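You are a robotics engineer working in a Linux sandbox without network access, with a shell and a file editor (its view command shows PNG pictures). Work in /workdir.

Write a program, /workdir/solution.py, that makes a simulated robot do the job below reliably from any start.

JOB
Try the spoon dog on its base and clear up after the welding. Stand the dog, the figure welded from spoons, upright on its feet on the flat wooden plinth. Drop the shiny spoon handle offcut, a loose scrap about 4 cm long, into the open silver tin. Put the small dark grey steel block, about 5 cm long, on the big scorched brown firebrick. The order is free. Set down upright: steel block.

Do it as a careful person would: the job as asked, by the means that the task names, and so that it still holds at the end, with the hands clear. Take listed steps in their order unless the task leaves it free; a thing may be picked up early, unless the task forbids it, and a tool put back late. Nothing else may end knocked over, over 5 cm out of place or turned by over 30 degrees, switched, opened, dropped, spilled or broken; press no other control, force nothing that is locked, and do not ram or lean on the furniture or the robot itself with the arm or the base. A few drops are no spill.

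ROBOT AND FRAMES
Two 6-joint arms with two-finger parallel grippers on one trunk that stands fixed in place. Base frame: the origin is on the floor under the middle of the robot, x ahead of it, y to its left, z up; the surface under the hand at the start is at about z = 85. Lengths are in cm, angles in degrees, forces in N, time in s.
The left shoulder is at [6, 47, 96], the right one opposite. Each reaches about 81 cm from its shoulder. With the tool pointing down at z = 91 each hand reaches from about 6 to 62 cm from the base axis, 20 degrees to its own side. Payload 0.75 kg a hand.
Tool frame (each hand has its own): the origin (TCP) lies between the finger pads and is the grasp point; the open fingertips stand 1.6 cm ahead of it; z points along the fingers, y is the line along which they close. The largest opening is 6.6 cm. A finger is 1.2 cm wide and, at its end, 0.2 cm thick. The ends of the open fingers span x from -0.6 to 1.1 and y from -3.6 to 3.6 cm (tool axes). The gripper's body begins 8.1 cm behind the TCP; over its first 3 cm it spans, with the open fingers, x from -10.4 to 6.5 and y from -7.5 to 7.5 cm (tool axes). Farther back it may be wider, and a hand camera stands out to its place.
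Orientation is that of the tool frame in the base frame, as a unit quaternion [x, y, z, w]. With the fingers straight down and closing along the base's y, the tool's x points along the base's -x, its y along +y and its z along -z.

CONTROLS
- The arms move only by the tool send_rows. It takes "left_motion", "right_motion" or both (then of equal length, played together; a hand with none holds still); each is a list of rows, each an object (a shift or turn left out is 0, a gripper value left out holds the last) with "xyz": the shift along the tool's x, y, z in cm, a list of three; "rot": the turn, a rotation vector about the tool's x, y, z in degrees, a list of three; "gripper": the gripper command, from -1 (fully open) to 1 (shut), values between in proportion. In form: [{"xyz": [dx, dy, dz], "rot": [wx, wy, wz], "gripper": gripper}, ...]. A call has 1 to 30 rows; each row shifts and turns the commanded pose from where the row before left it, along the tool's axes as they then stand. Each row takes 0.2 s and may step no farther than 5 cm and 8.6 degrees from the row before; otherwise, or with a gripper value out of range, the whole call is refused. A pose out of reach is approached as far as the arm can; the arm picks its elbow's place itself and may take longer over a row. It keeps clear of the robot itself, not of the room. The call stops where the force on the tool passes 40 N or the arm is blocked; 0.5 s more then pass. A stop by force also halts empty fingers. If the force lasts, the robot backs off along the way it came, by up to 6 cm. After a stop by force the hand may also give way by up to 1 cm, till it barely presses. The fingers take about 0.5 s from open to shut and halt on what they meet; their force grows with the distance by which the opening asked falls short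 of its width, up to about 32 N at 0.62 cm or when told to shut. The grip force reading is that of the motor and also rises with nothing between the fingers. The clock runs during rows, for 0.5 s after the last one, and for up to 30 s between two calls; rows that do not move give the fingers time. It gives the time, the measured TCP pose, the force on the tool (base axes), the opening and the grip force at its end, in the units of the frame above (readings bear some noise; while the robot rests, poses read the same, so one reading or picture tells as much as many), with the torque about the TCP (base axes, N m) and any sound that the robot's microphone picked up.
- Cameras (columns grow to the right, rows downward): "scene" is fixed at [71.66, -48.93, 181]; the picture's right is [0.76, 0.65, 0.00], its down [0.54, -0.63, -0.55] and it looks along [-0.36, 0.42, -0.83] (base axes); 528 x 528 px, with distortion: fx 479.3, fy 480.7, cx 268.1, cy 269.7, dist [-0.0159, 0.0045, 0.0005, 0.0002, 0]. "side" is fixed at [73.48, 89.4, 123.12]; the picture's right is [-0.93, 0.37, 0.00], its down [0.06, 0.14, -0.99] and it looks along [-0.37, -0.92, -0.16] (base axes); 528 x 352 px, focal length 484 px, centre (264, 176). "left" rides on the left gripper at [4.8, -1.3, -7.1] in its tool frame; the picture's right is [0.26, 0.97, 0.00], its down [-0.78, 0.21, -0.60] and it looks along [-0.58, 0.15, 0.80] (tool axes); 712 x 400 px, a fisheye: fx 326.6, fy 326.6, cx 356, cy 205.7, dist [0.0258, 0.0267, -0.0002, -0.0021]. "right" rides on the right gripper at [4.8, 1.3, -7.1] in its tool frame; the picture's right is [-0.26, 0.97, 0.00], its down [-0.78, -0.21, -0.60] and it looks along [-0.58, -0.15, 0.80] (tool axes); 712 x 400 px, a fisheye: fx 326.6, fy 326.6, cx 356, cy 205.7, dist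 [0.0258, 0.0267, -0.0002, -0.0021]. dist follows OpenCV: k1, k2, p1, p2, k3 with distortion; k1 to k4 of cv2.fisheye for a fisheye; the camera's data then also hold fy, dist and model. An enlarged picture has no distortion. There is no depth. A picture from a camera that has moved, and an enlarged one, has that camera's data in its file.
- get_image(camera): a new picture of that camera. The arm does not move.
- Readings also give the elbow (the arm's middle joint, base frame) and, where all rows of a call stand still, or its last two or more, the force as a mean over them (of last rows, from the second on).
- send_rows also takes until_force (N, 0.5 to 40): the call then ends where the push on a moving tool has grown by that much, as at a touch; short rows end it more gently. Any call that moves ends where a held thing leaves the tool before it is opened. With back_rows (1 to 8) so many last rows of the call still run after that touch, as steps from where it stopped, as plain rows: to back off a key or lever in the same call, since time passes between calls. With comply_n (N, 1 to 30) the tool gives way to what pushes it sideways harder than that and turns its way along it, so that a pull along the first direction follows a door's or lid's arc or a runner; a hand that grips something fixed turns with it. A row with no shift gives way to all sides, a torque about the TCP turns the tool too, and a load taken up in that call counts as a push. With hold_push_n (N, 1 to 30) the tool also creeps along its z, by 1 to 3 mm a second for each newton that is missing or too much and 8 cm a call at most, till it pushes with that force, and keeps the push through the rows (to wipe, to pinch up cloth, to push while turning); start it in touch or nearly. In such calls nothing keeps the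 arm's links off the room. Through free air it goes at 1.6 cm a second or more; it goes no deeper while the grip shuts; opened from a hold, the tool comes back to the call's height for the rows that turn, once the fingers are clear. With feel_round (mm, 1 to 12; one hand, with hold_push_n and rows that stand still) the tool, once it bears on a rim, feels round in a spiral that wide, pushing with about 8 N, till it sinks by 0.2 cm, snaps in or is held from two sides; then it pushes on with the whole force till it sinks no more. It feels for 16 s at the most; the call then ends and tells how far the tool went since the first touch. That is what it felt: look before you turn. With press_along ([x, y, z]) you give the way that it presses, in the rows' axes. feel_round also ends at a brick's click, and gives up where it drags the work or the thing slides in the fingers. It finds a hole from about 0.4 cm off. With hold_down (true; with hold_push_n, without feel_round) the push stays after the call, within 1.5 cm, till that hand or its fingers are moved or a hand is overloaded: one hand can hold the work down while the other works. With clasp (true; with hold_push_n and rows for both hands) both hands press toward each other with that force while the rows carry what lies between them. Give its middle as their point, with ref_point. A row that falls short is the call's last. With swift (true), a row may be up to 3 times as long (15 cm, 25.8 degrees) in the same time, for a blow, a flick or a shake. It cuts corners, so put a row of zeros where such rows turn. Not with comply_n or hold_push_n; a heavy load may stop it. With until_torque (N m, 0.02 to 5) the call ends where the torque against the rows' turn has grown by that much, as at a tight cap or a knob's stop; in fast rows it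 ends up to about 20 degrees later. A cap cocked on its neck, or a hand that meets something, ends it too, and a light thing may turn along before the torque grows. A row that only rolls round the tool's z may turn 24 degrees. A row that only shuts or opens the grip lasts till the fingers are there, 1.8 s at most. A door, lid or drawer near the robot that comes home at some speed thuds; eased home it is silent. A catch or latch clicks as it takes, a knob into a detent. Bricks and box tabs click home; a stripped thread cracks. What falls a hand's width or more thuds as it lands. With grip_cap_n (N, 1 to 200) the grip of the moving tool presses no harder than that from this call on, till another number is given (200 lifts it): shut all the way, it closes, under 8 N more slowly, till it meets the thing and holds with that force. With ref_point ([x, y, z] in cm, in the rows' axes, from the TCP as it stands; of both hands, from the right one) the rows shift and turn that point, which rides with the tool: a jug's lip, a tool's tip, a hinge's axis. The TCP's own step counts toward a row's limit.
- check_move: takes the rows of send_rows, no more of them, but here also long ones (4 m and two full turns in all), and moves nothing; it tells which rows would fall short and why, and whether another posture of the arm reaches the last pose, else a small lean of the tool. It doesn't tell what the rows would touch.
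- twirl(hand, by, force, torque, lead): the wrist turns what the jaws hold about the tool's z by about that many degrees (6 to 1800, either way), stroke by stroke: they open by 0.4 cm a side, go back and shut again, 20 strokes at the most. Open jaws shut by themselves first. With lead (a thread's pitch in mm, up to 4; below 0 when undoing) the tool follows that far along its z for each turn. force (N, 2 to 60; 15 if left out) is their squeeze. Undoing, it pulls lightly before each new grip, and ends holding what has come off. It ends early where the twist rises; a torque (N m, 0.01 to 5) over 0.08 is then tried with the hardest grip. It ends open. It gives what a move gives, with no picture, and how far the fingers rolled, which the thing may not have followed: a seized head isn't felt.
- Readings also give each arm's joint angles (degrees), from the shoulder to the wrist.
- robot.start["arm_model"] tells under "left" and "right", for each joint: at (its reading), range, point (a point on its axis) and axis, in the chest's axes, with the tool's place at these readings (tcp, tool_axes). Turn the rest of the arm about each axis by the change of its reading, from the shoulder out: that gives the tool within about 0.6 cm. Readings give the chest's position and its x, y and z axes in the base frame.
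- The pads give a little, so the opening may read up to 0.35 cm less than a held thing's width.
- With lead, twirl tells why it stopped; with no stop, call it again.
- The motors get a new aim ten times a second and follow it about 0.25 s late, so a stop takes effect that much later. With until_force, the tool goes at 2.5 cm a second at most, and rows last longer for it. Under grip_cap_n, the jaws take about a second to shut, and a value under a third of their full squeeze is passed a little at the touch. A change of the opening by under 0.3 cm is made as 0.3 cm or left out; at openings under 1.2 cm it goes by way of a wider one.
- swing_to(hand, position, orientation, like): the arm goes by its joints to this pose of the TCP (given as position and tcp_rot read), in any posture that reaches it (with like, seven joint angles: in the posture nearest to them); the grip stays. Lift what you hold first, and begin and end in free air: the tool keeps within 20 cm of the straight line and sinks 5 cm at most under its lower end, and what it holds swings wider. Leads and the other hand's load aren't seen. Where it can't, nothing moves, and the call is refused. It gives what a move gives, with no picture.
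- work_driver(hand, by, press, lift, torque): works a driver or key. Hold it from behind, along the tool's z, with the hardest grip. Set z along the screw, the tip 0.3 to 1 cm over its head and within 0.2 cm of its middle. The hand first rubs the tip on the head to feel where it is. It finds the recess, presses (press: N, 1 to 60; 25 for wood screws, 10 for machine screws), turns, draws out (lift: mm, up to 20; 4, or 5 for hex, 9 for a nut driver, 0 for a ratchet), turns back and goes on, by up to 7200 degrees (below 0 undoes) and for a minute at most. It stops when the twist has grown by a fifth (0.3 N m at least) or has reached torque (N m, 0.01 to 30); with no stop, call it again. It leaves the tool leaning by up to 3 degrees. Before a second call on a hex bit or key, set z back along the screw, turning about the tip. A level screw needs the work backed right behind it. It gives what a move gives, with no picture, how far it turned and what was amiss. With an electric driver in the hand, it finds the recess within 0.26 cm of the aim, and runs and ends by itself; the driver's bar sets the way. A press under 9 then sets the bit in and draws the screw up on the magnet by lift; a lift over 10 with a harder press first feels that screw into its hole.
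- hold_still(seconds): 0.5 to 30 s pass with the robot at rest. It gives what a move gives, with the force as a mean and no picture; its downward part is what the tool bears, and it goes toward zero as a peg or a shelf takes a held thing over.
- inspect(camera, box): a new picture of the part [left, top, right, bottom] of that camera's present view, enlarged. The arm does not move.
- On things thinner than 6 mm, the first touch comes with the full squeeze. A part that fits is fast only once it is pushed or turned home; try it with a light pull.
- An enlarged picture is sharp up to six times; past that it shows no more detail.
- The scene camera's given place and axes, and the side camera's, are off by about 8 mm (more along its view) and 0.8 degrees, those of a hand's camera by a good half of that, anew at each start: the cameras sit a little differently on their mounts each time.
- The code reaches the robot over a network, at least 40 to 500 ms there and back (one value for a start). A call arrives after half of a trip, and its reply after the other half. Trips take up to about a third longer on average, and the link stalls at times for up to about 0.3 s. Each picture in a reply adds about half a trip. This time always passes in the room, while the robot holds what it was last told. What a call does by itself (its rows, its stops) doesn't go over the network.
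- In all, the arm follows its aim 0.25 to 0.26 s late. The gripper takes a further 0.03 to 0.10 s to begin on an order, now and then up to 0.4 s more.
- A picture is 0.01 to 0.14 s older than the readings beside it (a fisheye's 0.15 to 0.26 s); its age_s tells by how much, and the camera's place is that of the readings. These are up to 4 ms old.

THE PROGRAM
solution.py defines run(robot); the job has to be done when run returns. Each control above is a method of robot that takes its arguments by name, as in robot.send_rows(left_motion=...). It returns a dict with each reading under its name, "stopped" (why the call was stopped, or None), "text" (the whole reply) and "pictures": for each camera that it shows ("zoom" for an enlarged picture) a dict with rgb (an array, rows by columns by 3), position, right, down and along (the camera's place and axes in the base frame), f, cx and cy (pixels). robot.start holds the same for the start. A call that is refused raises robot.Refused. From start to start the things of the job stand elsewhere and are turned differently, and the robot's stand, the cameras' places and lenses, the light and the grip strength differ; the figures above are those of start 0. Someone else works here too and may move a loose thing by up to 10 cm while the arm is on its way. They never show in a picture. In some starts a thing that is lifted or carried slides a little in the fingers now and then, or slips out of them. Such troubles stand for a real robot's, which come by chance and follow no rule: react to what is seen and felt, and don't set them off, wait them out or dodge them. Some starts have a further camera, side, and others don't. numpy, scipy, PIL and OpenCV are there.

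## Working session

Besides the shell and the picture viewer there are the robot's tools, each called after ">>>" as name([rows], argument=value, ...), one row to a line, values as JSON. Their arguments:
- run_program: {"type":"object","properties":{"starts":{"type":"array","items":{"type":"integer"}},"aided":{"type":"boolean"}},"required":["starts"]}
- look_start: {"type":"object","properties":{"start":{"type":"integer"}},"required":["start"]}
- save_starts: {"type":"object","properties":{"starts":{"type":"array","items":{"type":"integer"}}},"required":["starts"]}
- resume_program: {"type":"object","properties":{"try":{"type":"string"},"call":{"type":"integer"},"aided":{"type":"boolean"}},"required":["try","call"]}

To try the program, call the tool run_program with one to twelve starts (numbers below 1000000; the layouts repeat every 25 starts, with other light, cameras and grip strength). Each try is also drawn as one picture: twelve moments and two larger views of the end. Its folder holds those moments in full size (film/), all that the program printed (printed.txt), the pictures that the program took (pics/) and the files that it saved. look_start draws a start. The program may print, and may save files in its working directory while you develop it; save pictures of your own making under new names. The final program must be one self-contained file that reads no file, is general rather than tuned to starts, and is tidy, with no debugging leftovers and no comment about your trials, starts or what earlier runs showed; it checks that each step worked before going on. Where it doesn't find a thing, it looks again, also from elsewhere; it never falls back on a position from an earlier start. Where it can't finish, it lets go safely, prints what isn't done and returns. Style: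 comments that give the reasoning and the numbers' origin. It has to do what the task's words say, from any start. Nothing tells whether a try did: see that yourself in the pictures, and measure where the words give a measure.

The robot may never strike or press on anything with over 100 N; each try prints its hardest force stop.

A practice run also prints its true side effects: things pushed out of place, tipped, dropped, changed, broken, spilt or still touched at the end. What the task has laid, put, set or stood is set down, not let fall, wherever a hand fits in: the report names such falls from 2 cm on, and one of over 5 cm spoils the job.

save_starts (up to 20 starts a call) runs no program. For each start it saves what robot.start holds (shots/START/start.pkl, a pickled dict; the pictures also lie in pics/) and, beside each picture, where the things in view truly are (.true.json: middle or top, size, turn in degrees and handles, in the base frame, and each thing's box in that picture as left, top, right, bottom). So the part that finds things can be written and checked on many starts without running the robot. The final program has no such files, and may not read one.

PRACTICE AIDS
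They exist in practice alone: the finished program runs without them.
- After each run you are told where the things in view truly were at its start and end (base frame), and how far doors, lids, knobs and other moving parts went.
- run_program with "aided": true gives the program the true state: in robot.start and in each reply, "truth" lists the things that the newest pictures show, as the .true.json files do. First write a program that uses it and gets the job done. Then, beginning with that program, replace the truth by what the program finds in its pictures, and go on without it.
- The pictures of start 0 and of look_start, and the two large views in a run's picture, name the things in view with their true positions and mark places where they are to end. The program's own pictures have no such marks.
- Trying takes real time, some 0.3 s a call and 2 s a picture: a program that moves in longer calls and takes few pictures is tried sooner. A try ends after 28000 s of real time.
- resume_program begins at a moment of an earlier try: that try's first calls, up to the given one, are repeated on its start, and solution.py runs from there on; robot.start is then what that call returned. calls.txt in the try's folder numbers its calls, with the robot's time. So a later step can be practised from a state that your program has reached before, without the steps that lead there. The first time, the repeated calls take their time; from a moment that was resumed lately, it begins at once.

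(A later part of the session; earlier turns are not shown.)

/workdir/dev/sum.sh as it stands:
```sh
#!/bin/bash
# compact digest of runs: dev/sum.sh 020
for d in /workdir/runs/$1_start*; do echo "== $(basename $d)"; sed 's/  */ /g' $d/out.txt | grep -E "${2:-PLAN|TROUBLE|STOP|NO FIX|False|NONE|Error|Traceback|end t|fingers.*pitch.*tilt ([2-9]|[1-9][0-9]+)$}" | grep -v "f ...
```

```bash
cd /workdir; dev/sum.sh 020 "PLAN|TROUBLE|STOP|NO FIX|False|Error|Traceback|end t" 130 22
```

```text
== 020_start1
[12] PLAN spoon dog left az-0 roll-6 tilt-0 cost 1.6 RELAY [35.11 1.68 97.93]
[16] seek plinth False 0.67 2nd 0.29 [ 42.03 -11.95 86.99] 19 | true [ 41.86 -11.82 88.2 ] yaw 18 tilt 0
[38] PLAN spoon dog right az-0 roll12 tilt5 cost 0.9 last [ 39.81 -12.74 100.42]
[67] PLAN offcut left az180 roll0 tilt-15 cost 4.4 last [ 70.3 14.95 100.55]
[72] TROUBLE the firebrick is not where it was
[74] PLAN offcut left az-0 roll0 tilt-0 cost 2.6 last [ 70.18 14.7 100.55]
[84] look left (34, 52) NO FIX
[98] PLAN steel block left az180 roll0 tilt-0 cost 1.1 last [44.98 27.38 92.24]
[134] end t 248.2
== 020_start13
[12] PLAN offcut right az-0 roll-9 tilt15 cost 5.9 last [ 67.93 -14.03 100.55]
[18] seek plinth False 0.66 2nd 0.3 [ 35.35 -36.54 87. ] 18 | true [ 35.09 -36.54 88.2 ] yaw 18 tilt 0
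[42] PLAN spoon dog right az-0 roll0 tilt-0 cost 0.0 last [ 32.84 -37.13 100.43]
[73] PLAN steel block right az-0 roll0 tilt-30 cost 3.1 last [42.48 5.49 91.87]
[110] end t 210.8
== 020_start4
[12] PLAN spoon dog left az-0 roll0 tilt-0 cost 1.0 RELAY [32.28 2.63 97.93]
[44] PLAN spoon dog right az-0 roll6 tilt5 cost 0.7 last [ 34.96 -7.73 100.43]
[97] TROUBLE the spoon dog does not come to rest level
[132] STOP [] stopped in row 7 (right hand): the force on the tool passed its limit at 40 N (the readings are from after the stop)
[135] TROUBLE the spoon dog does not come to rest level
[137] PLAN spoon dog right az-0 roll6 tilt5 cost 0.6 last [ 35.03 -8.25 100.4 ]
[141] seek spoon dog False None 2nd 0 [0. 0. 0.] 0 | true [36.59 4.32 92.4 ] yaw -7 tilt 94
[141] TROUBLE the spoon dog is not where it should be
[149] seek spoon dog False 0.21 2nd 0.21 [54.9 -3.97 85. ] -96 | true [36.59 4.32 92.4 ] yaw -7 tilt 94
[151] seek spoon dog False 0.19 2nd 0.18 [26.55 3.97 87. ] -95 | true [36.59 4.32 92.4 ] yaw -7 tilt 94
[154] seek spoon dog False 0.2 2nd 0.11 [23.27 2.55 85. ] 83 | true [36.59 4.32 92.4 ] yaw -7 tilt 94
[157] seek spoon dog False 0.15 2nd 0.14 [40.42 -3.61 89.44] -164 | true [36.59 4.32 92.4 ] yaw -7 tilt 94
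[160] seek spoon dog False 0.21 2nd 0.2 [52.08 38.54 89.85] -87 | true [36.59 4.32 92.4 ] yaw -7 tilt 94
[163] seek spoon dog False 0.21 2nd 0.2 [ 32.4 -18.25 87.01] -178 | true [36.59 4.32 92.4 ] yaw -7 tilt 94
[165] seek spoon dog False 0.22 2nd 0.21 [53.07 34.25 89.85] -75 | true [36.59 4.32 92.4 ] yaw -7 tilt 94
[167] seek spoon dog False 0.22 2nd 0.22 [ 32.54 -18.18 87. ] -179 | true [36.59 4.32 92.4 ] yaw -7 tilt 94
[170] seek spoon dog False 0.22 2nd 0.21 [52.7 42.48 85. ] -71 | true [36.59 4.32 92.4 ] yaw -7 tilt 94
[173] seek spoon dog False 0.21 2nd 0.2 [ 48.05 -16.88 87. ] 8 | true [36.59 4.32 92.4 ] yaw -7 tilt 94
[175] seek spoon dog False 0.19 2nd 0.18 [26.56 3.96 87. ] -96 | true [36.59 4.32 92.4 ] yaw -7 tilt 94
[177] seek spoon dog False 0.21 2nd 0.21 [ 55.69 -16.19 85. ] -87 | true [36.59 4.32 92.4 ] yaw -7 tilt 94
[180] seek spoon dog False 0.22 2nd 0.21 [52.7 42.48 85. ] -71 | true [36.59 4.32 92.4 ] yaw -7 tilt 94
[180] TROUBLE the spoon dog is nowhere to be seen
== 020_start7
[13] PLAN spoon dog left az-0 roll-12 tilt5 cost 2.9 RELAY [40.59 0.74 97.94]
[25] TROUBLE the spoon dog is not where it should be
[34] seek spoon dog False 0.24 2nd 0.17 [63.29 2.15 85. ] -95 | true [42.73 1.47 90.8 ] yaw 11 tilt 102
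[36] seek spoon dog False 0.13 2nd 0.12 [48.84 -4.62 89.47] -172 | true [42.73 1.47 90.8 ] yaw 11 tilt 102
[39] seek spoon dog False 0.09 2nd 0.09 [28.11 -1.3 85. ] -51 | true [42.73 1.47 90.8 ] yaw 11 tilt 102
[41] seek spoon dog False 0.14 2nd 0.12 [36.93 13. 87. ] -88 | true [42.73 1.47 90.8 ] yaw 11 tilt 102
[43] seek spoon dog False 0.19 2nd 0.15 [63.38 21.3 85. ] 95 | true [42.73 1.47 90.8 ] yaw 11 tilt 102
[46] seek spoon dog False 0.24 2nd 0.17 [63.29 2.15 85. ] -95 | true [42.73 1.47 90.8 ] yaw 11 tilt 102
[48] seek spoon dog False 0.28 2nd 0.17 [ 64.23 -15.06 85. ] -84 | true [42.73 1.47 90.8 ] yaw 11 tilt 102
[50] seek spoon dog False 0.28 2nd 0.17 [ 64.23 -15.06 85. ] -84 | true [42.73 1.47 90.8 ] yaw 11 tilt 102
[53] seek spoon dog False 0.14 2nd 0.14 [39.89 39.13 85. ] -95 | true [42.73 1.47 90.8 ] yaw 11 tilt 102
[56] seek spoon dog False 0.2 2nd 0.14 [63.29 2.17 85. ] -95 | true [42.73 1.47 90.8 ] yaw 11 tilt 102
[59] seek spoon dog False 0.17 2nd 0.17 [63.45 21.27 85. ] 94 | true [42.73 1.47 90.8 ] yaw 11 tilt 102
[62] seek spoon dog False 0.16 2nd 0.15 [68.12 57.47 85. ] -63 | true [42.73 1.47 90.8 ] yaw 11 tilt 102
[65] seek spoon dog False 0.15 2nd 0.14 [61.99 35.22 85. ] -85 | true [42.73 1.47 90.8 ] yaw 11 tilt 102
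[65] TROUBLE the spoon dog is nowhere to be seen
[65] PLAN offcut left az-0 roll-9 tilt-0 cost 3.9 last [ 68.75 15.47 100.38]
[70] seek steel block False 0.39 2nd 0.25 [30.28 4.59 87. ] 96 | true [30.15 4.62 88.2 ] yaw -83 tilt 0
[73] seek steel block False 0.4 2nd 0.18 [30.36 4.58 87. ] 98 | true [30.15 4.62 88.2 ] yaw -83 tilt 0
[81] seek spoon dog False None 2nd 0 [0. 0. 0.] 0 | true [42.73 1.47 90.8 ] yaw 11 tilt 102
[88] PLAN steel block left az-0 roll0 tilt-30 cost 3.6 RELAY [30.78 12.45 89.01]
[92] seek spoon dog False None 2nd 0 [0. 0. 0.] 0 | true [42.63 1.07 90.8 ] yaw 13 tilt 102
== 020_start8
[13] PLAN offcut left az-0 roll-9 tilt-0 cost 6.1 RELAY [25.28 10.58 88.91]
[28] look left (65, 72) NO FIX
[33] look left (65, 72) NO FIX
[37] look left (65, 72) NO FIX
[42] PLAN offcut right az-0 roll0 tilt15 cost 2.9 last [ 64. -9.75 100.55]
[67] PLAN spoon dog right az-0 roll12 tilt5 cost 0.8 last [ 37.43 -24.43 100.43]
[71] seek steel block False 0.42 2nd 0.29 [24.6 2.23 86.99] 6 | true [24.42 2.28 88.2 ] yaw -175 tilt 0
[80] TROUBLE the spoon dog is not where it should be
[89] seek spoon dog False 0.19 2nd 0.17 [ 55.15 -20.69 85. ] 97 | true [ 39.76 -23.98 92.5 ] yaw 3 tilt 90
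[91] seek spoon dog False 0.14 2nd 0.13 [ 55.37 -21.06 84.99] 94 | true [ 39.76 -23.98 92.5 ] yaw 3 tilt 90
[93] seek spoon dog False 0.13 2nd 0.12 [ 45.2 -14.34 87. ] 4 | true [ 39.76 -23.98 92.5 ] yaw 3 tilt 90
[95] seek spoon dog False 0.13 2nd 0.12 [ 40.54 -26.24 89.47] -6 | true [ 39.76 -23.98 92.5 ] yaw 3 tilt 90
[97] seek spoon dog False 0.18 2nd 0.17 [54.39 24.05 85. ] -85 | true [ 39.76 -23.98 92.5 ] yaw 3 tilt 90
[100] seek spoon dog False 0.19 2nd 0.18 [ 55.15 -20.69 85. ] 97 | true [ 39.76 -23.98 92.5 ] yaw 3 tilt 90
[103] seek spoon dog False 0.21 2nd 0.2 [50.33 33.25 85. ] 89 | true [ 39.76 -23.98 92.5 ] yaw 3 tilt 90
[106] seek spoon dog False 0.19 2nd 0.17 [ 55.15 -20.69 85. ] 97 | true [ 39.76 -23.98 92.5 ] yaw 3 tilt 90
[109] seek spoon dog False 0.19 2nd 0.18 [49.62 23.56 85. ] -96 | true [ 39.76 -23.98 92.5 ] yaw 3 tilt 90
[112] seek spoon dog False 0.15 2nd 0.14 [27.87 27.47 85. ] 98 | true [ 39.76 -23.98 92.5 ] yaw 3 tilt 90
[115] seek spoon dog False 0.17 2nd 0.16 [29.22 29.51 85. ] -77 | true [ 39.76 -23.98 92.5 ] yaw 3 tilt 90
[118] seek spoon dog False 0.17 2nd 0.17 [29.22 29.51 85. ] -77 | true [ 39.76 -23.98 92.5 ] yaw 3 tilt 90
[121] seek spoon dog False 0.19 2nd 0.18 [49.62 23.56 85. ] -96 | true [ 39.76 -23.98 92.5 ] yaw 3 tilt 90
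[121] TROUBLE the spoon dog is nowhere to be seen
== 020_start9
[14] PLAN spoon dog left az-0 roll0 tilt-0 cost 1.9 RELAY [27.51 3.03 97.93]
[38] look left (4, 12) NO FIX
[39] PLAN spoon dog left az-2 roll8 tilt42 cost 2.3 last [ 36.09 -8.99 100.58]
[62] TROUBLE the spoon dog does not come to rest level
[88] TROUBLE the spoon dog does not come to rest level
[90] PLAN spoon dog left az-0 roll0 tilt-0 cost 1.5 RELAY [26.38 1.05 97.93]
[94] TROUBLE the spoon dog is not where it was
[96] PLAN spoon dog left az-0 roll0 tilt-0 cost 1.3 RELAY [26.38 1.05 97.93]
[119] look left (6, 17) NO FIX
[125] look left (6, 17) NO FIX
[130] look left (6, 17) NO FIX
[135] look left (6, 12) NO FIX
[140] look left (4, 13) NO FIX
[145] look left (4, 13) NO FIX
[150] look left (4, 13) NO FIX
[151] TROUBLE the spoon dog does not come to rest level
[184] TROUBLE the spoon dog does not come to rest level
[186] PLAN spoon dog left az-0 roll0 tilt-0 cost 1.4 RELAY [26.38 1.05 97.93]
[190] seek spoon dog False 0.13 2nd 0.11 [45.15 14.56 87.03] 27 | true [42.84 14.25 90.8 ] yaw 31 tilt 102
[190] TROUBLE the spoon dog is not where it should be
[200] seek spoon dog False 0.26 2nd 0.24 [25.94 -8.63 89.39] -84 | true [42.84 14.25 90.8 ] yaw 31 tilt 102
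[202] seek spoon dog False 0.17 2nd 0.16 [53.51 9.58 87.01] 90 | true [42.84 14.25 90.8 ] yaw 31 tilt 102
```

```bash
cd /workdir && wc -l src/* && ls runs | tail -30
```

```text
  142 src/a_geometry.py
  180 src/b_shapes.py
  274 src/c_vision.py
  218 src/d_arm.py
  257 src/e_room.py
  184 src/f_plans.py
  304 src/g_job.py
 1559 total
007_start23
007_start32
007_start39
007_start6
007_start7
007_start9
008_start1
008_start13
008_start6
008_start7
009_start0
010_start0
011_start0
012_start0
013_start0
014_start0
015_start0
016_start0
017_start0
017_start4
018_start0
019_start0
019_start17
019_start4
020_start1
020_start13
020_start4
020_start7
020_start8
020_start9
```

```bash
cd /workdir && cat src/g_job.py
```

```text
# ----------------------------------------------------------------------- job

PINCH = np.array([0.4, 0, 0.9])  # the middle of the pads, in the tool frame


class Lost(Trouble):
    def __init__(self, shape):
        super().__init__(f"the {shape.name} is not where it should be")
        self.shape = shape


def pitch(T):
    """Degrees by which a shape's front end hangs down."""
    return -np.degrees(np.arcsin(T[2, 0]))


def pitched(T, about, degrees):
    """The pose T, turned nose down about one of its own points."""
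    return T @ pose(about) @ pose(axes=turn(Y, degrees)) @ pose(-np.asarray(about))


def levelled(shape, T):
    """Where a shape that leans on one end of its base comes to rest if rocked back."""
    ends = soles(shape)[:, 0]
    U = pitched(T, (ends.max() if pitch(T) > 0 else ends.min(), 0, 0), -pitch(T))
    return pose(U[:3, 3], turn(Z, heading(U)))


class Job:
    def __init__(self, robot):
        self.room = Room(robot)
        self.binned = False

    # ---- finding

    def survey(self):
        room = self.room
        for arm in room.arms:  # out of the fixed camera's way, well above everything
            arm.follow([arm.home], 4)
        for swing in (0, 30, -30):
            for arm in room.arms if swing else ():
                arm.follow([pose(arm.shoulder, turn(Z, swing * arm.sign)) @ shifted(arm.home, -arm.shoulder)], 4)
            views = room.find_plate(room.tiles())
            if views:
                break
        else:
            raise Trouble("the welding plate is not in sight")
        for shape, floor in ((TIN, BENCH), (DOG, PLATE_TOP), (PLINTH, PLATE_TOP), (BRICK, PLATE_TOP)):
            room.seek(shape, views, floors=[floor])
        room.bench.draw([view.without(room.parts(room.at)) for view in views])
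        for arm, T in self.lookouts()[:2]:
            room.go(arm, T)
            views.append(arm.look(room.bench))
        for shape in (BLOCK, OFFCUT):
            room.seek(shape, views, floors=[PLATE_TOP])

    def lookouts(self):
        """Hand poses above everything from which to look over the bench, the most useful first."""
        middle = self.room.bench.plate[:3, 3]
        spots = [(-12, -10, 0, 0), (-12, 16, 0, 0), (-16, 4, 0, 0), (-10, 28, -40, 0), (-10, -22, 40, 0),
                 (0, 14, 0, 15), (0, -10, 0, 15), (12, 16, 0, 30), (12, -12, 0, 30)]
        found = []
        for k, (x, y, azimuth, tilt) in enumerate(spots):
            arm = self.room.arms[1 - k if k < 2 else int(middle[1] + y < 0)]
            found.append((arm, reachable(arm, pose(middle + (x, y, 26), pointing(azimuth, tilt)))))
        return found

    def find(self, shape):
        """Look for a thing from one place after another, first round where it was last."""
        room = self.room
        last = room.at.get(shape)
        room.park(room.arms)
        tiles = room.tiles()
        room.review([other for other in room.at if other is not shape], tiles)
        if shape.radius > 4 and room.seek(shape, tiles):
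            return
        tries = [(arm, T, None) for arm, T in self.lookouts()]
        if last is not None:  # a hand camera sees best what lies some 10 cm ahead of the fingers
            nearest = sorted(tries, key=lambda one: np.hypot(*(one[1][:2, 3] + (10, 0) - last[:2, 3])))
            tries = [(arm, T, last) for arm, T, _ in nearest[:3]] + tries
        for arm, T, near in tries:
            if room.route(arm, arm.tool, T, arm.gap):
                room.go(arm, T)
                if room.seek(shape, tiles + [arm.look(room.bench)], near, within=16):
                    return
        raise Trouble(f"the {shape.name} is nowhere to be seen")

    def views(self, arm, radius=24):
        """What the hand sees, and the fixed camera round the fingers."""
        hand = arm.look(self.room.bench)
        return [self.room.close_up(arm.tool[:3, 3] - 3 * Z, radius), hand]

    def moved(self, since):
        """The things, of those given with their earlier poses, that someone has moved."""
        return [shape for shape, T in since.items() if np.linalg.norm((self.room.at[shape] - T)[:3, 3]) > 1.2]

    def in_fingers(self, arm, shape, views):
        """Find a thing that is between the fingers; it may have slid or swung there."""
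        T = self.room.at[shape]
        pinch = apply(inverse(T) @ arm.tool, PINCH)
        guesses = [pitched(T @ pose(slide), pinch, angle) for angle in range(-42, 43, 3)
                   for slide in (0 * X, X, -X, -0.5 * Z)]
        guesses += [pitched(T, (soles(shape)[:, 0].max(), 0, 0), angle) for angle in range(3, 45, 3)]
        guesses = sorted(guesses, key=lambda guess: -score(shape, views, guess))[:3] + [T]
        fits = [settle(shape, views, guess, (0.5, 0.5, 0.5, 0.06, 0.06, 0.06)) for guess in guesses]
        best, T = max(((score(shape, views, fit) + 0.1 * shape.enough * (fit is fits[-1]), fit) for fit in fits),
                      key=lambda match: match[0])
        self.debug = best, self.room.at[shape]
        if best > 0.7 * shape.enough:
            self.room.at[shape] = T
        return best > 0.7 * shape.enough

    # ---- handling

    def take(self, shape, leg):
        """Come up to the thing in stages, looking at each, and pinch it."""
        room, (arm, hold, _, _) = self.room, leg
        planned = dict(room.at)
        arm.open_to(hold.opening)
        room.go(arm, reachable(arm, backed(room.at[shape] @ hold.grip, 7)))
        for stage, distance in enumerate((3, 0, 0, 0, 0)):
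            if shape not in room.review(room.at if stage < 2 else [shape], self.views(arm)):
                raise Lost(shape)
            for other in self.moved(planned):
                raise Trouble(f"the {other.name} is not where it was")
            room.at[shape] = facing_like(shape, room.at[shape], planned[shape])
            aim = backed(room.at[shape] @ hold.grip, distance)
            if stage >= 2 and (np.abs((inverse(arm.tool) @ aim)[:3, 3]) < (0.4, 0.3, 0.25)).all():
                break
            if not arm.move(aim, 0.3 if distance else 0.18, 0.7):
                raise Trouble(f"the hand was stopped near the {shape.name}")
        arm.shut()
        if not arm.holding:
            raise Trouble(f"the fingers closed past the {shape.name}")

    def holding(self, shape, arm, move, *args):
        """Make a move with a thing in the hand, and keep track of the thing."""
        grip = inverse(self.room.at[shape]) @ arm.tool
        result = move(*args)
        self.room.at[shape] = arm.tool @ inverse(grip)
        if not arm.holding:
            raise Lost(shape)
        return result

    def carry(self, shape, leg):
        """Bring the thing over the end of its leg, and return that leg as it then is."""
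        room, arm = self.room, leg.arm
        for _ in range(8):
            others = {other: T for other, T in room.at.items() if other is not shape}
            grip = inverse(room.at[shape]) @ arm.tool
            arrived = self.holding(shape, arm, room.travel, arm, self.over_end(shape, leg, grip), shape, grip)
            views = self.views(arm)
            seen = self.holding(shape, arm, lambda: None) or self.in_fingers(arm, shape, views)
            room.review(others, views)
            grip = inverse(room.at[shape]) @ arm.tool
            aim = self.over_end(shape, leg, grip)
            if self.moved(others) or arm.slack(aim) < -2:
                leg = Planner(room, shape, (arm, leg.hold._replace(grip=grip))).leg()
            elif arrived and apart(arm.tool, aim)[0] < 1 and apart(arm.tool, aim)[1] < 4:
                return leg
        raise Trouble(f"the {shape.name} does not stay still in the fingers")

    def over_end(self, shape, leg, grip):
        """The tool's pose before it lets go or lowers the thing, for the grip as it now is."""
        if shape is OFFCUT and leg.last:
            return leg.target
        place = leg.target @ inverse(leg.hold.grip)
        # The dog's weight is so near its toes that it falls on its nose if let go 2 degrees
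        # off level either way. Brought down heels first, it is pressed flat between the pads.
        return shifted(pitched(place, apply(grip, PINCH), -2.5 * (shape is DOG)) @ grip, LIFT * Z)

    def drop(self, arm):
        """Let the offcut fall into the tin."""
        room = self.room
        if TIN not in room.review([TIN], self.views(arm)):
            raise Lost(TIN)
        if depth_in(room.parts([TIN])[0], room.parts([OFFCUT])[0]).min() < 0.5:
            raise Trouble("the offcut is not over the tin's mouth")
        arm.open_to(3)
        if self.in_fingers(arm, OFFCUT, self.views(arm)):
            arm.open_to(FULL_GAP)
        del room.at[OFFCUT]
        self.binned = True

    def set_down(self, shape, leg):
        """Stand the thing on what is under it, and let go once it rests flat."""
        room, arm = self.room, leg.arm
        floor = (leg.target @ inverse(leg.hold.grip))[2, 3]
        rest = shifted(self.over_end(shape, leg, inverse(room.at[shape]) @ arm.tool), -LIFT * Z)
        self.holding(shape, arm, arm.move, shifted(rest, 0.8 * Z), 0.25, 0.4, 2)
        for _ in range(6):
            self.holding(shape, arm, arm.press, rest, 9 if shape is DOG else 4)
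            self.in_fingers(arm, shape, self.views(arm))
            T = room.at[shape]
            if abs(pitch(T)) < (1.2 if shape is DOG else 12) and room.parts([shape])[0][:, 2].min() < floor + 0.4:
                arm.ease()
                arm.open_to(leg.hold.opening)
                self.in_fingers(arm, shape, self.views(arm))
                T = room.at[shape]
                if shape is not DOG or pitch(T) < 5:
                    room.at[shape] = pose(np.r_[T[:2, 3], floor], turn(Z, heading(T)))
                    return
                arm.shut()  # it has tipped against the hand, and its back is still between the fingers
            # The pinch is a hinge: with its toes on the ground the thing is drawn upright by it.
            pinch, flat = apply(inverse(T) @ arm.tool, PINCH), levelled(shape, T)
            flat[2, 3] = floor
            rest = shifted(arm.tool, apply(flat, pinch) - apply(T, pinch))
        raise Trouble(f"the {shape.name} does not come to rest level")

    def withdraw(self, arm):
        arm.follow([reachable(arm, backed(arm.tool, distance)) for distance in (3, 7)], 1.0)

    def done(self, shape):
        if shape is OFFCUT:
            return self.binned
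        base, at = BASES[shape], self.room.at
        return (shape in at and base in at and abs(at[shape][2, 3] - self.room.top(base)) < 0.5
                and lean(at[shape]) < 5 and stands_on(self.room.parts([base])[0], shape, at[shape], 0.3))

    def shift(self, shape, leg):
        """Take the thing, carry it and leave it; whatever happens, the hand ends open and drawn back."""
        room, arm = self.room, leg.arm
        origin = None
        try:
            self.take(shape, leg)
            origin = room.at[shape]
            leg = self.carry(shape, leg)
            if shape is OFFCUT and leg.last:
                self.drop(arm)
            else:
                self.set_down(shape, leg)
        except Trouble:
            if origin is not None and arm.holding:  # back to where it stood, rather than let it fall
                self.set_down(shape, self.carry(shape, Leg(arm, leg.hold, origin @ leg.hold.grip, False)))
            raise
        finally:
            arm.open_to(max(arm.gap, leg.hold.opening))
            self.withdraw(arm)
        if shape in room.at and shape not in room.review([shape], self.views(arm)):
            raise Lost(shape)

    def deliver(self, shape):
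        room = self.room
        for _ in range(6):
            for needed in (BASES[shape], shape):
                if needed not in room.at and not self.done(shape):
                    self.find(needed)
            if self.done(shape):
                return
            leg = Planner(room, shape).leg()
            try:
                self.shift(shape, leg)
            except Trouble as trouble:
                print(trouble)
                if isinstance(trouble, Lost):
                    self.find(trouble.shape)

    def order(self):
        """The dog goes first, to free the plate, unless on the plinth it would bar the way to the tin."""
        at = self.room.at
        if all(shape in at for shape in (DOG, PLINTH, TIN)):
            tin = at[TIN][:3, 3]
            foot = min((arm.foot for arm in self.room.arms), key=lambda foot: np.linalg.norm(foot - tin))
            dog, plinth = (abs(np.cross(tin - foot, at[shape][:3, 3] - foot)[2]) for shape in (DOG, PLINTH))
            if plinth < dog:
                return OFFCUT, DOG, BLOCK
        return DOG, OFFCUT, BLOCK

    def check(self):
        """With the hands clear, look once more at what has been set down."""
        room = self.room
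        room.park(room.arms)
        seen = room.review(room.at, room.tiles())
        for shape in (DOG, BLOCK):
            if shape not in seen and self.done(shape):
                self.find(shape)
        room.park(room.arms)


def facing_like(shape, T, earlier):
    """T, or T turned end for end if the shape looks the same that way and it was so before."""
    if shape in (BLOCK, PLINTH, OFFCUT) and T[:3, 0] @ earlier[:3, 0] < 0:
        return T @ pose(axes=turn(Z, 180))
    return T


def run(robot):
    job = Job(robot)
    try:
        job.survey()
        for _ in range(2):  # what cannot be done at first may be once the rest is out of the way
            for shape in job.order():
                try:
                    job.deliver(shape)
                except Trouble as trouble:
                    print(trouble)
            job.check()
            if all(job.done(shape) for shape in BASES):
                break
    except Trouble as trouble:
        print(trouble)
    for shape, base in BASES.items():
        print(f"{shape.name} to the {base.name}: {'done' if job.done(shape) else 'NOT done'}")
```

```bash
cd /workdir && cat src/a_geometry.py src/b_shapes.py
```

```text
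import copy
from collections import namedtuple
from itertools import product

import cv2
import numpy as np
from scipy.spatial import ConvexHull, cKDTree
from scipy.spatial.transform import Rotation

# ------------------------------------------------------------------ geometry
# Lengths are in cm. A pose is a 4 x 4 matrix. A "twist" is a small shift and a
# small turn (rotation vector, radians) along the base's axes.

X, Y, Z = np.eye(3)


def unit(v):
    return v / np.linalg.norm(v, axis=-1, keepdims=True).clip(1e-9)


def turn(axis, degrees):
    return cv2.Rodrigues(np.radians(degrees) * np.asarray(axis, float))[0]


def pose(position=(0, 0, 0), axes=np.eye(3)):
    T = np.eye(4)
    T[:3, :3], T[:3, 3] = axes, position
    return T


def shifted(T, shift):
    return pose(T[:3, 3] + shift, T[:3, :3])


def apply(T, points):
    return np.asarray(points, float) @ T[:3, :3].T + T[:3, 3]


def inverse(T):
    return np.linalg.inv(T)


def heading(T):
    return np.degrees(np.arctan2(T[1, 0], T[0, 0]))


def lean(T):
    return np.degrees(np.arccos(min(T[2, 2], 1)))


def twisted(T, twist):
    """The pose T, turned about its own origin and shifted."""
    return pose(T[:3, 3] + twist[:3], cv2.Rodrigues(np.array(twist[3:], float))[0] @ T[:3, :3])


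def twist_between(A, B):
    """The twist that takes pose A to pose B."""
    return np.r_[B[:3, 3] - A[:3, 3], Rotation.from_matrix(B[:3, :3] @ A[:3, :3].T).as_rotvec()]


def apart(A, B):
    """Distance (cm) and angle (degrees) between two poses."""
    twist = twist_between(A, B)
    return np.linalg.norm(twist[:3]), np.degrees(np.linalg.norm(twist[3:]))


def line(A, B, step=1.0, degrees=3.0):
    """Poses along the straight way from A (left out) to B."""
    distance, angle = apart(A, B)
    count = int(max(1, np.ceil(distance / step), np.ceil(angle / degrees)))
    twist = twist_between(A, B)
    return [twisted(A, twist * (k + 1) / count) for k in range(count)]


class View:
    """A picture and its camera; frame is the camera's pose (right, down, along)."""

    def __init__(self, picture):
        self.rgb = np.ascontiguousarray(picture["rgb"])
        u, _, vt = np.linalg.svd(np.column_stack([picture[k] for k in ("right", "down", "along")]))
        self.frame = pose(picture["position"], u @ vt)
        self.focal = np.array([picture["f"], picture.get("fy", picture["f"])], float)
        self.centre = np.array([picture["cx"], picture["cy"]], float)
        self.lens = picture.get("model")
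        self.dist = np.array(picture.get("dist", np.zeros(5)), float)
        # The tone has two channels, brightness and warmth (red over blue). In logarithms a
        # contrast is the same in light and in shade; the 30 keeps the grain of the blacks
        # from counting. Warmth is faint and grainy, so it is doubled and smoothed more.
        logs = np.log(self.rgb.astype(np.float32) + 30)
        self.tone = np.dstack([cv2.GaussianBlur(logs.mean(2), (0, 0), 0.7),
                               cv2.GaussianBlur(2 * (logs[..., 0] - logs[..., 2]), (0, 0), 1.3)])
        self.open = np.ones(self.rgb.shape[:2], np.uint8)  # 0 where the robot hides the room
        self.shrunk = {}

    @property
    def eye(self):
        return self.frame[:3, 3]

    def at(self, frame):
        """The same picture, taken from a corrected place."""
        other = copy.copy(self)
        other.frame = frame
        return other

    def without(self, hulls, margin=2):
        """The same picture, with convex bodies (each a set of points) counted as unseen."""
        other = copy.copy(self)
        hidden = np.zeros_like(self.open)
        for points in hulls:
            cv2.fillConvexPoly(hidden, cv2.convexHull(self.project(points).astype(np.int32)), 1)
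        other.open = self.open & (1 - cv2.dilate(hidden, np.ones((2 * margin + 1,) * 2)))
        return other

    def project(self, points):
        q = (np.asarray(points, float) - self.eye) @ self.frame[:3, :3]
        k = self.dist
        if self.lens == "fisheye":
            r = np.hypot(q[..., 0], q[..., 1]) + 1e-9
            angle = np.arctan2(r, q[..., 2])
            a2 = np.minimum(angle, 1.5) ** 2
            xy = q[..., :2] * (angle * (1 + a2 * (k[0] + a2 * (k[1] + a2 * (k[2] + a2 * k[3])))) / r)[..., None]
        else:
            xy = q[..., :2] / np.maximum(q[..., 2:], 1e-3)
            if self.lens == "radial":
                x, y = xy[..., 0], xy[..., 1]
                r2 = np.minimum(x * x + y * y, 1.5)
                gain = 1 + r2 * (k[0] + r2 * (k[1] + r2 * k[4]))
                xy = np.stack([x * gain + 2 * k[2] * x * y + k[3] * (r2 + 2 * x * x),
                               y * gain + 2 * k[3] * x * y + k[2] * (r2 + 2 * y * y)], -1)
        return (xy * self.focal + self.centre).clip(-1e4, 1e4)

    def sample(self, image, uv):
        """Values of a picture-sized array at the pixels uv (0 outside the picture)."""
        flat = uv.reshape(-1, uv.shape[-2], 2).astype(np.float32)
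        values = cv2.remap(image, flat[..., 0], flat[..., 1], cv2.INTER_LINEAR)
        return values.reshape(uv.shape[:-1] + image.shape[2:])

    def shows(self, uv):
        height, width = self.open.shape
        within = (uv > 4).all(-1) & (uv[..., 0] < width - 5) & (uv[..., 1] < height - 5)
        return within & (self.sample(self.open, uv) > 0)

# -------------------------------------------------------------------- shapes
# Shapes and sizes were measured in enlarged pictures; where a thing stands is always
# looked up anew. A shape's frame has its origin under its middle, x along its length.
# An edge is a row of nine numbers: a point, its direction, and a face's normal (the
# edge shows where that face does; zero for an edge that shows from everywhere).

BENCH, PLATE_TOP = 85.0, 87.0  # the welding plate is 2 cm thick


def outline(corners, step, closed=False, facing=(0, 0, 0)):
    """Edges about step apart along a chain of points."""
    P = np.asarray(corners, float)
    P = np.vstack([P, P[:1]]) if closed else P
    run = np.r_[0, np.cumsum(np.linalg.norm(np.diff(P, axis=0), axis=1))]
    count = max(1, int(round(run[-1] / step)))
    at = (np.arange(count) + 0.5) * run[-1] / count
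    i = np.searchsorted(run, at) - 1
    along = unit(P[i + 1] - P[i])
    return np.hstack([P[i] + along * (at - run[i])[:, None], along, np.tile(facing, (count, 1))])


def oval(heel, tip, across, egg=0.0):
    """The rim of a spoon's bowl, which narrows toward the tip; with egg = 0 an ellipse."""
    heel, tip, a = np.array(heel), np.array(tip), np.linspace(0, 2 * np.pi, 72, endpoint=False)
    return (heel + tip) / 2 + np.outer(np.cos(a), tip - heel) / 2 + np.outer(np.sin(a) * (1 - egg * np.cos(a)), across)


def ring(x, y, z, radius):
    return oval((x - radius, y, z), (x + radius, y, z), (0, radius, 0))


def strip(nodes, step):
    """Both edges of a flat handle given by nodes (x, y, z, half width along y)."""
    nodes = np.array(nodes, float)
    return np.vstack([outline(nodes[:, :3] + side * nodes[:, 3:] * Y, step) for side in (-1, 1)])


def mirrored(edges):
    return np.vstack([edges, edges * np.tile([1, -1, 1], edges.shape[1] // 3)])


def rectangle(length, width):
    return np.array([(-1, -1), (1, -1), (1, 1), (-1, 1)]) * [length / 2, width / 2]


def prism(corners, height, step):
    """The edges of a slab with these corners (anticlockwise)."""
    foot = np.c_[corners, np.zeros(len(corners))]
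    edges = []
    for a, b in zip(foot, np.roll(foot, -1, 0)):
        out = unit(np.cross(b - a, Z))
        edges += [outline([a + height * Z, b + height * Z], step), outline([a, b], step, facing=out)]
        edges += [outline([c, c + height * Z], 2 * step, facing=out) for c in (a, b)]
    return np.vstack(edges)


def depth_in(corners, points):
    """How far inside the corners' convex hull the points lie, seen from above."""
    hull = cv2.convexHull(np.asarray(corners)[:, :2].astype(np.float32))[:, 0]
    inward = unit(np.roll(hull, -1, 0) - hull)[:, ::-1] * [-1, 1]
    return (np.asarray(points)[..., :2] @ inward.T - (hull * inward).sum(1)).min(-1)


def filled(corners, z, step):
    """Points all over a convex polygon."""
    P = np.asarray(corners, float)[:, :2]
    grid = np.stack(np.meshgrid(*[np.arange(a + step / 2, b, step) for a, b in zip(P.min(0), P.max(0))]), -1)
    inner = grid.reshape(-1, 2)[depth_in(P, grid.reshape(-1, 2)) > 0]
    return np.c_[inner, np.full(len(inner), z)]


def border(corners, z, margin, step):
    """Points round a polygon, margin outside it (inside it for a negative margin)."""
    edges = outline(np.c_[corners, np.full(len(corners), z)], step, closed=True)
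    return edges[:, :3] + margin * np.cross(edges[:, 3:6], Z)


def carried(T, edges):
    return np.hstack([apply(T, edges[:, :3]), edges[:, 3:6] @ T[:3, :3].T, edges[:, 6:] @ T[:3, :3].T])


class Shape:
    """What a thing looks like and what room it takes.

    parts: convex sets of points that together make up the thing.
    cell: the grid of the search. headings: the range in which to seek.
    enough: the score from which a match is believed.
    cue: a quality in which the thing differs from what is round it, by how much, and
    from which height up.
    """

    def __init__(self, name, edges, parts, cell, headings, enough, cue=None):
        self.name, self.edges, self.parts = name, edges, parts
        self.cell, self.headings, self.enough, self.cue = cell, headings, enough, cue
        corners = np.vstack(parts)
        self.radius, self.height = np.hypot(*corners[:, :2].T).max(), corners[:, 2].max()
        self.footprint = cv2.convexHull(corners[:, :2].astype(np.float32))[:, 0].astype(float)
        self.body = np.vstack([edges[:, :3]] + [filled(p, p[:, 2].max(), 1.0) for p in parts])
        # Any long edge in the room matches one side of a small thing, but it runs on past the ends.
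        length, width = self.footprint.max(0)
        self.beyond = [outline([(end * (length + 0.5), y, z), (end * (length + 2.5), y, z)], 0.3)
                       for end in (-1, 1) for y in np.linspace(-width, width, 5) for z in (0, self.height)
                       if self.radius < 4]


def slab(name, corners, height, cell, headings, enough, cue):
    solid = np.vstack([np.c_[corners, np.full(len(corners), z)] for z in (0, height)])
    return Shape(name, prism(corners, height, 2.5 * cell), [solid], cell, headings, enough, cue)


def dome(rim, bulge):
    return np.vstack([rim[::4], (rim[::4] + rim.mean(0)) / 2 + bulge])


def lengths(nodes):
    """The straight lengths of a handle, as parts."""
    ends = [np.array([(x, y - w, z), (x, y + w, z)]) for x, y, z, w in nodes]
    return [np.vstack(pair) for pair in zip(ends, ends[1:])]


# The dog stands on the rims of two spoon bowls; head and ears are three more.
FOOT = oval((-8.6, 3.0, 0), (-1.79, 3.22, 0), (0.27, 2.04, 0), 0.16)
HEAD = oval((4.89, 0, 11.74), (12.13, 0, 11.14), (0, 2.13, 0), 0.17)
EAR = oval((5.83, 1.28, 12.35), (5.21, 2.53, 16.75), (0.07, 1.36, -0.38), 0.23)
LEG = [(-8.76, 2.65, 0.44, 0.28), (-10.12, 2.41, 2.31, 0.15), (-7.37, 1.61, 7.96, 0.67),
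       (-8.76, 1.17, 10.72, 0.81), (-9.39, 1.01, 12.04, 0.42)]
BACK = [(-8.75, 0, 10.59, 0.38), (-7.67, 0, 10.58, 0.67), (-3.07, 0, 10.11, 0.42),
        (2.46, 0, 9.43, 0.24), (3.74, 0, 10.23, 0.29), (4.76, 0, 11.77, 0.28)]
TAIL = [(-9.62, 0, 10.71, 0.13), (-10.96, 0, 12.46, 0.2), (-11.69, 0, 14.43, 0.49),
        (-11.93, 0, 16.63, 0.84), (-12.04, 0, 18.24, 0.54)]
DOG = Shape("spoon dog",
            np.vstack([mirrored(np.vstack([outline(FOOT, 0.6, True), outline(EAR, 0.6, True), strip(LEG, 0.6)])),
                       outline(HEAD, 0.6, True), strip(BACK, 0.6), strip(TAIL, 0.6)]),
            [part * [1, side, 1] for part in [dome(FOOT, 0.9 * Z), dome(EAR, -0.6 * X)] + lengths(LEG)
             for side in (-1, 1)] + [dome(HEAD, 0.9 * Z)] + lengths(BACK) + lengths(TAIL),
            cell=0.25, headings=(0, 360), enough=0.33)

# The offcut is an arch on its two ends. It glints all over, with plain metal round it.
ARCH = [(-2.18, 0, 0.03, 0.24), (-1.3, 0, 0.66, 0.53), (-0.3, 0, 0.99, 0.57), (1, 0, 0.68, 0.5), (2.1, 0, 0.2, 0.34)]
OFFCUT = Shape("offcut",
               np.vstack([strip(ARCH, 0.22)] + [outline([(x, -w, z), (x, w, z)], 0.22) for x, _, z, w in ARCH[::4]]),
               [np.vstack(lengths(ARCH))], cell=0.12, headings=(0, 360), enough=0.5, cue=("busy", 0.4, 0))

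BLOCK = slab("steel block", rectangle(5, 2), 2.4, 0.15, (0, 180), 0.44, ("dark", 0.5, 0))
PLINTH = slab("plinth", rectangle(26, 13), 2.5, 0.35, (0, 180), 0.72, ("warm", 0.8, 0))
BRICK = slab("firebrick", [(-12.24, -1.97), (7.56, -9.42), (12.86, 4.5), (-0.27, 9.54)], 2.87,
             0.35, (0, 360), 0.4, ("warm", 0.25, 2.8))

TIN_RADIUS, TIN_HEIGHT = 5.0, 11.5
TIN = Shape("tin", outline(ring(0, 0, TIN_HEIGHT, TIN_RADIUS - 0.1), 0.6, True),
            [np.vstack([ring(0, 0, z, TIN_RADIUS)[::3] for z in (0, TIN_HEIGHT)])],
            cell=0.25, headings=(0, 1), enough=0.55)

# The plate's frame lies in its top. It has eight bolt holes and lies about square to the robot.
PLATE_CORNERS = rectangle(30.9, 57.4)
HOLES = [(x, y) for x in (-13.95, 13.8) for y in (-23.33, -8.0, 6.5, 20.6)]
PLATE = Shape("welding plate",
              np.vstack([outline(ring(x, y, 0, 0.8), 0.45, True) for x, y in HOLES]
                        + [prism(PLATE_CORNERS, 2, 1.3) - [0, 0, 2, 0, 0, 0, 0, 0, 0]]),
              [np.c_[PLATE_CORNERS, np.zeros(4)]], cell=0.25, headings=(-20, 20), enough=0.35)


def finger_edges(gap):
    """The fingers' outline as a hand camera sees it: tip, inner and outer edge (tool frame)."""
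    one = np.vstack([outline([(0.88, 0, 1.62), (-0.08, 0, 1.62)], 0.14),
                     outline([(-0.08, 0, 1.62), (-1.76, 0.46, -3)], 0.2),
                     outline([(0.88, 0.2, 1.62), (1.6, 1.75, -2)], 0.17)])
    one[:, 1] += gap / 2
    return mirrored(one)


def finger_parts(gap):
    """Each finger as two convex parts, a wedge and the knuckle on its camera side."""
    wedge = [(x, y, 1.62) for x in (-0.08, 0.88) for y in (0, 0.2)]
    wedge += [(x, y, -7) for x in (-3.2, 2.6) for y in (0.85, 3.9)]
    knuckle = np.vstack([oval((1.0, y, -5.4), (3.45, y, -5.4), (0, 0, 1.25))[::6] for y in (0.65, 2.8)])
    knuckle = np.vstack([knuckle, [(1.9, 0.55, -3.6), (1.9, 2.6, -3.6)]])
    return [(part + gap / 2 * Y) * [1, side, 1] for part in (np.array(wedge), knuckle) for side in (-1, 1)]
```

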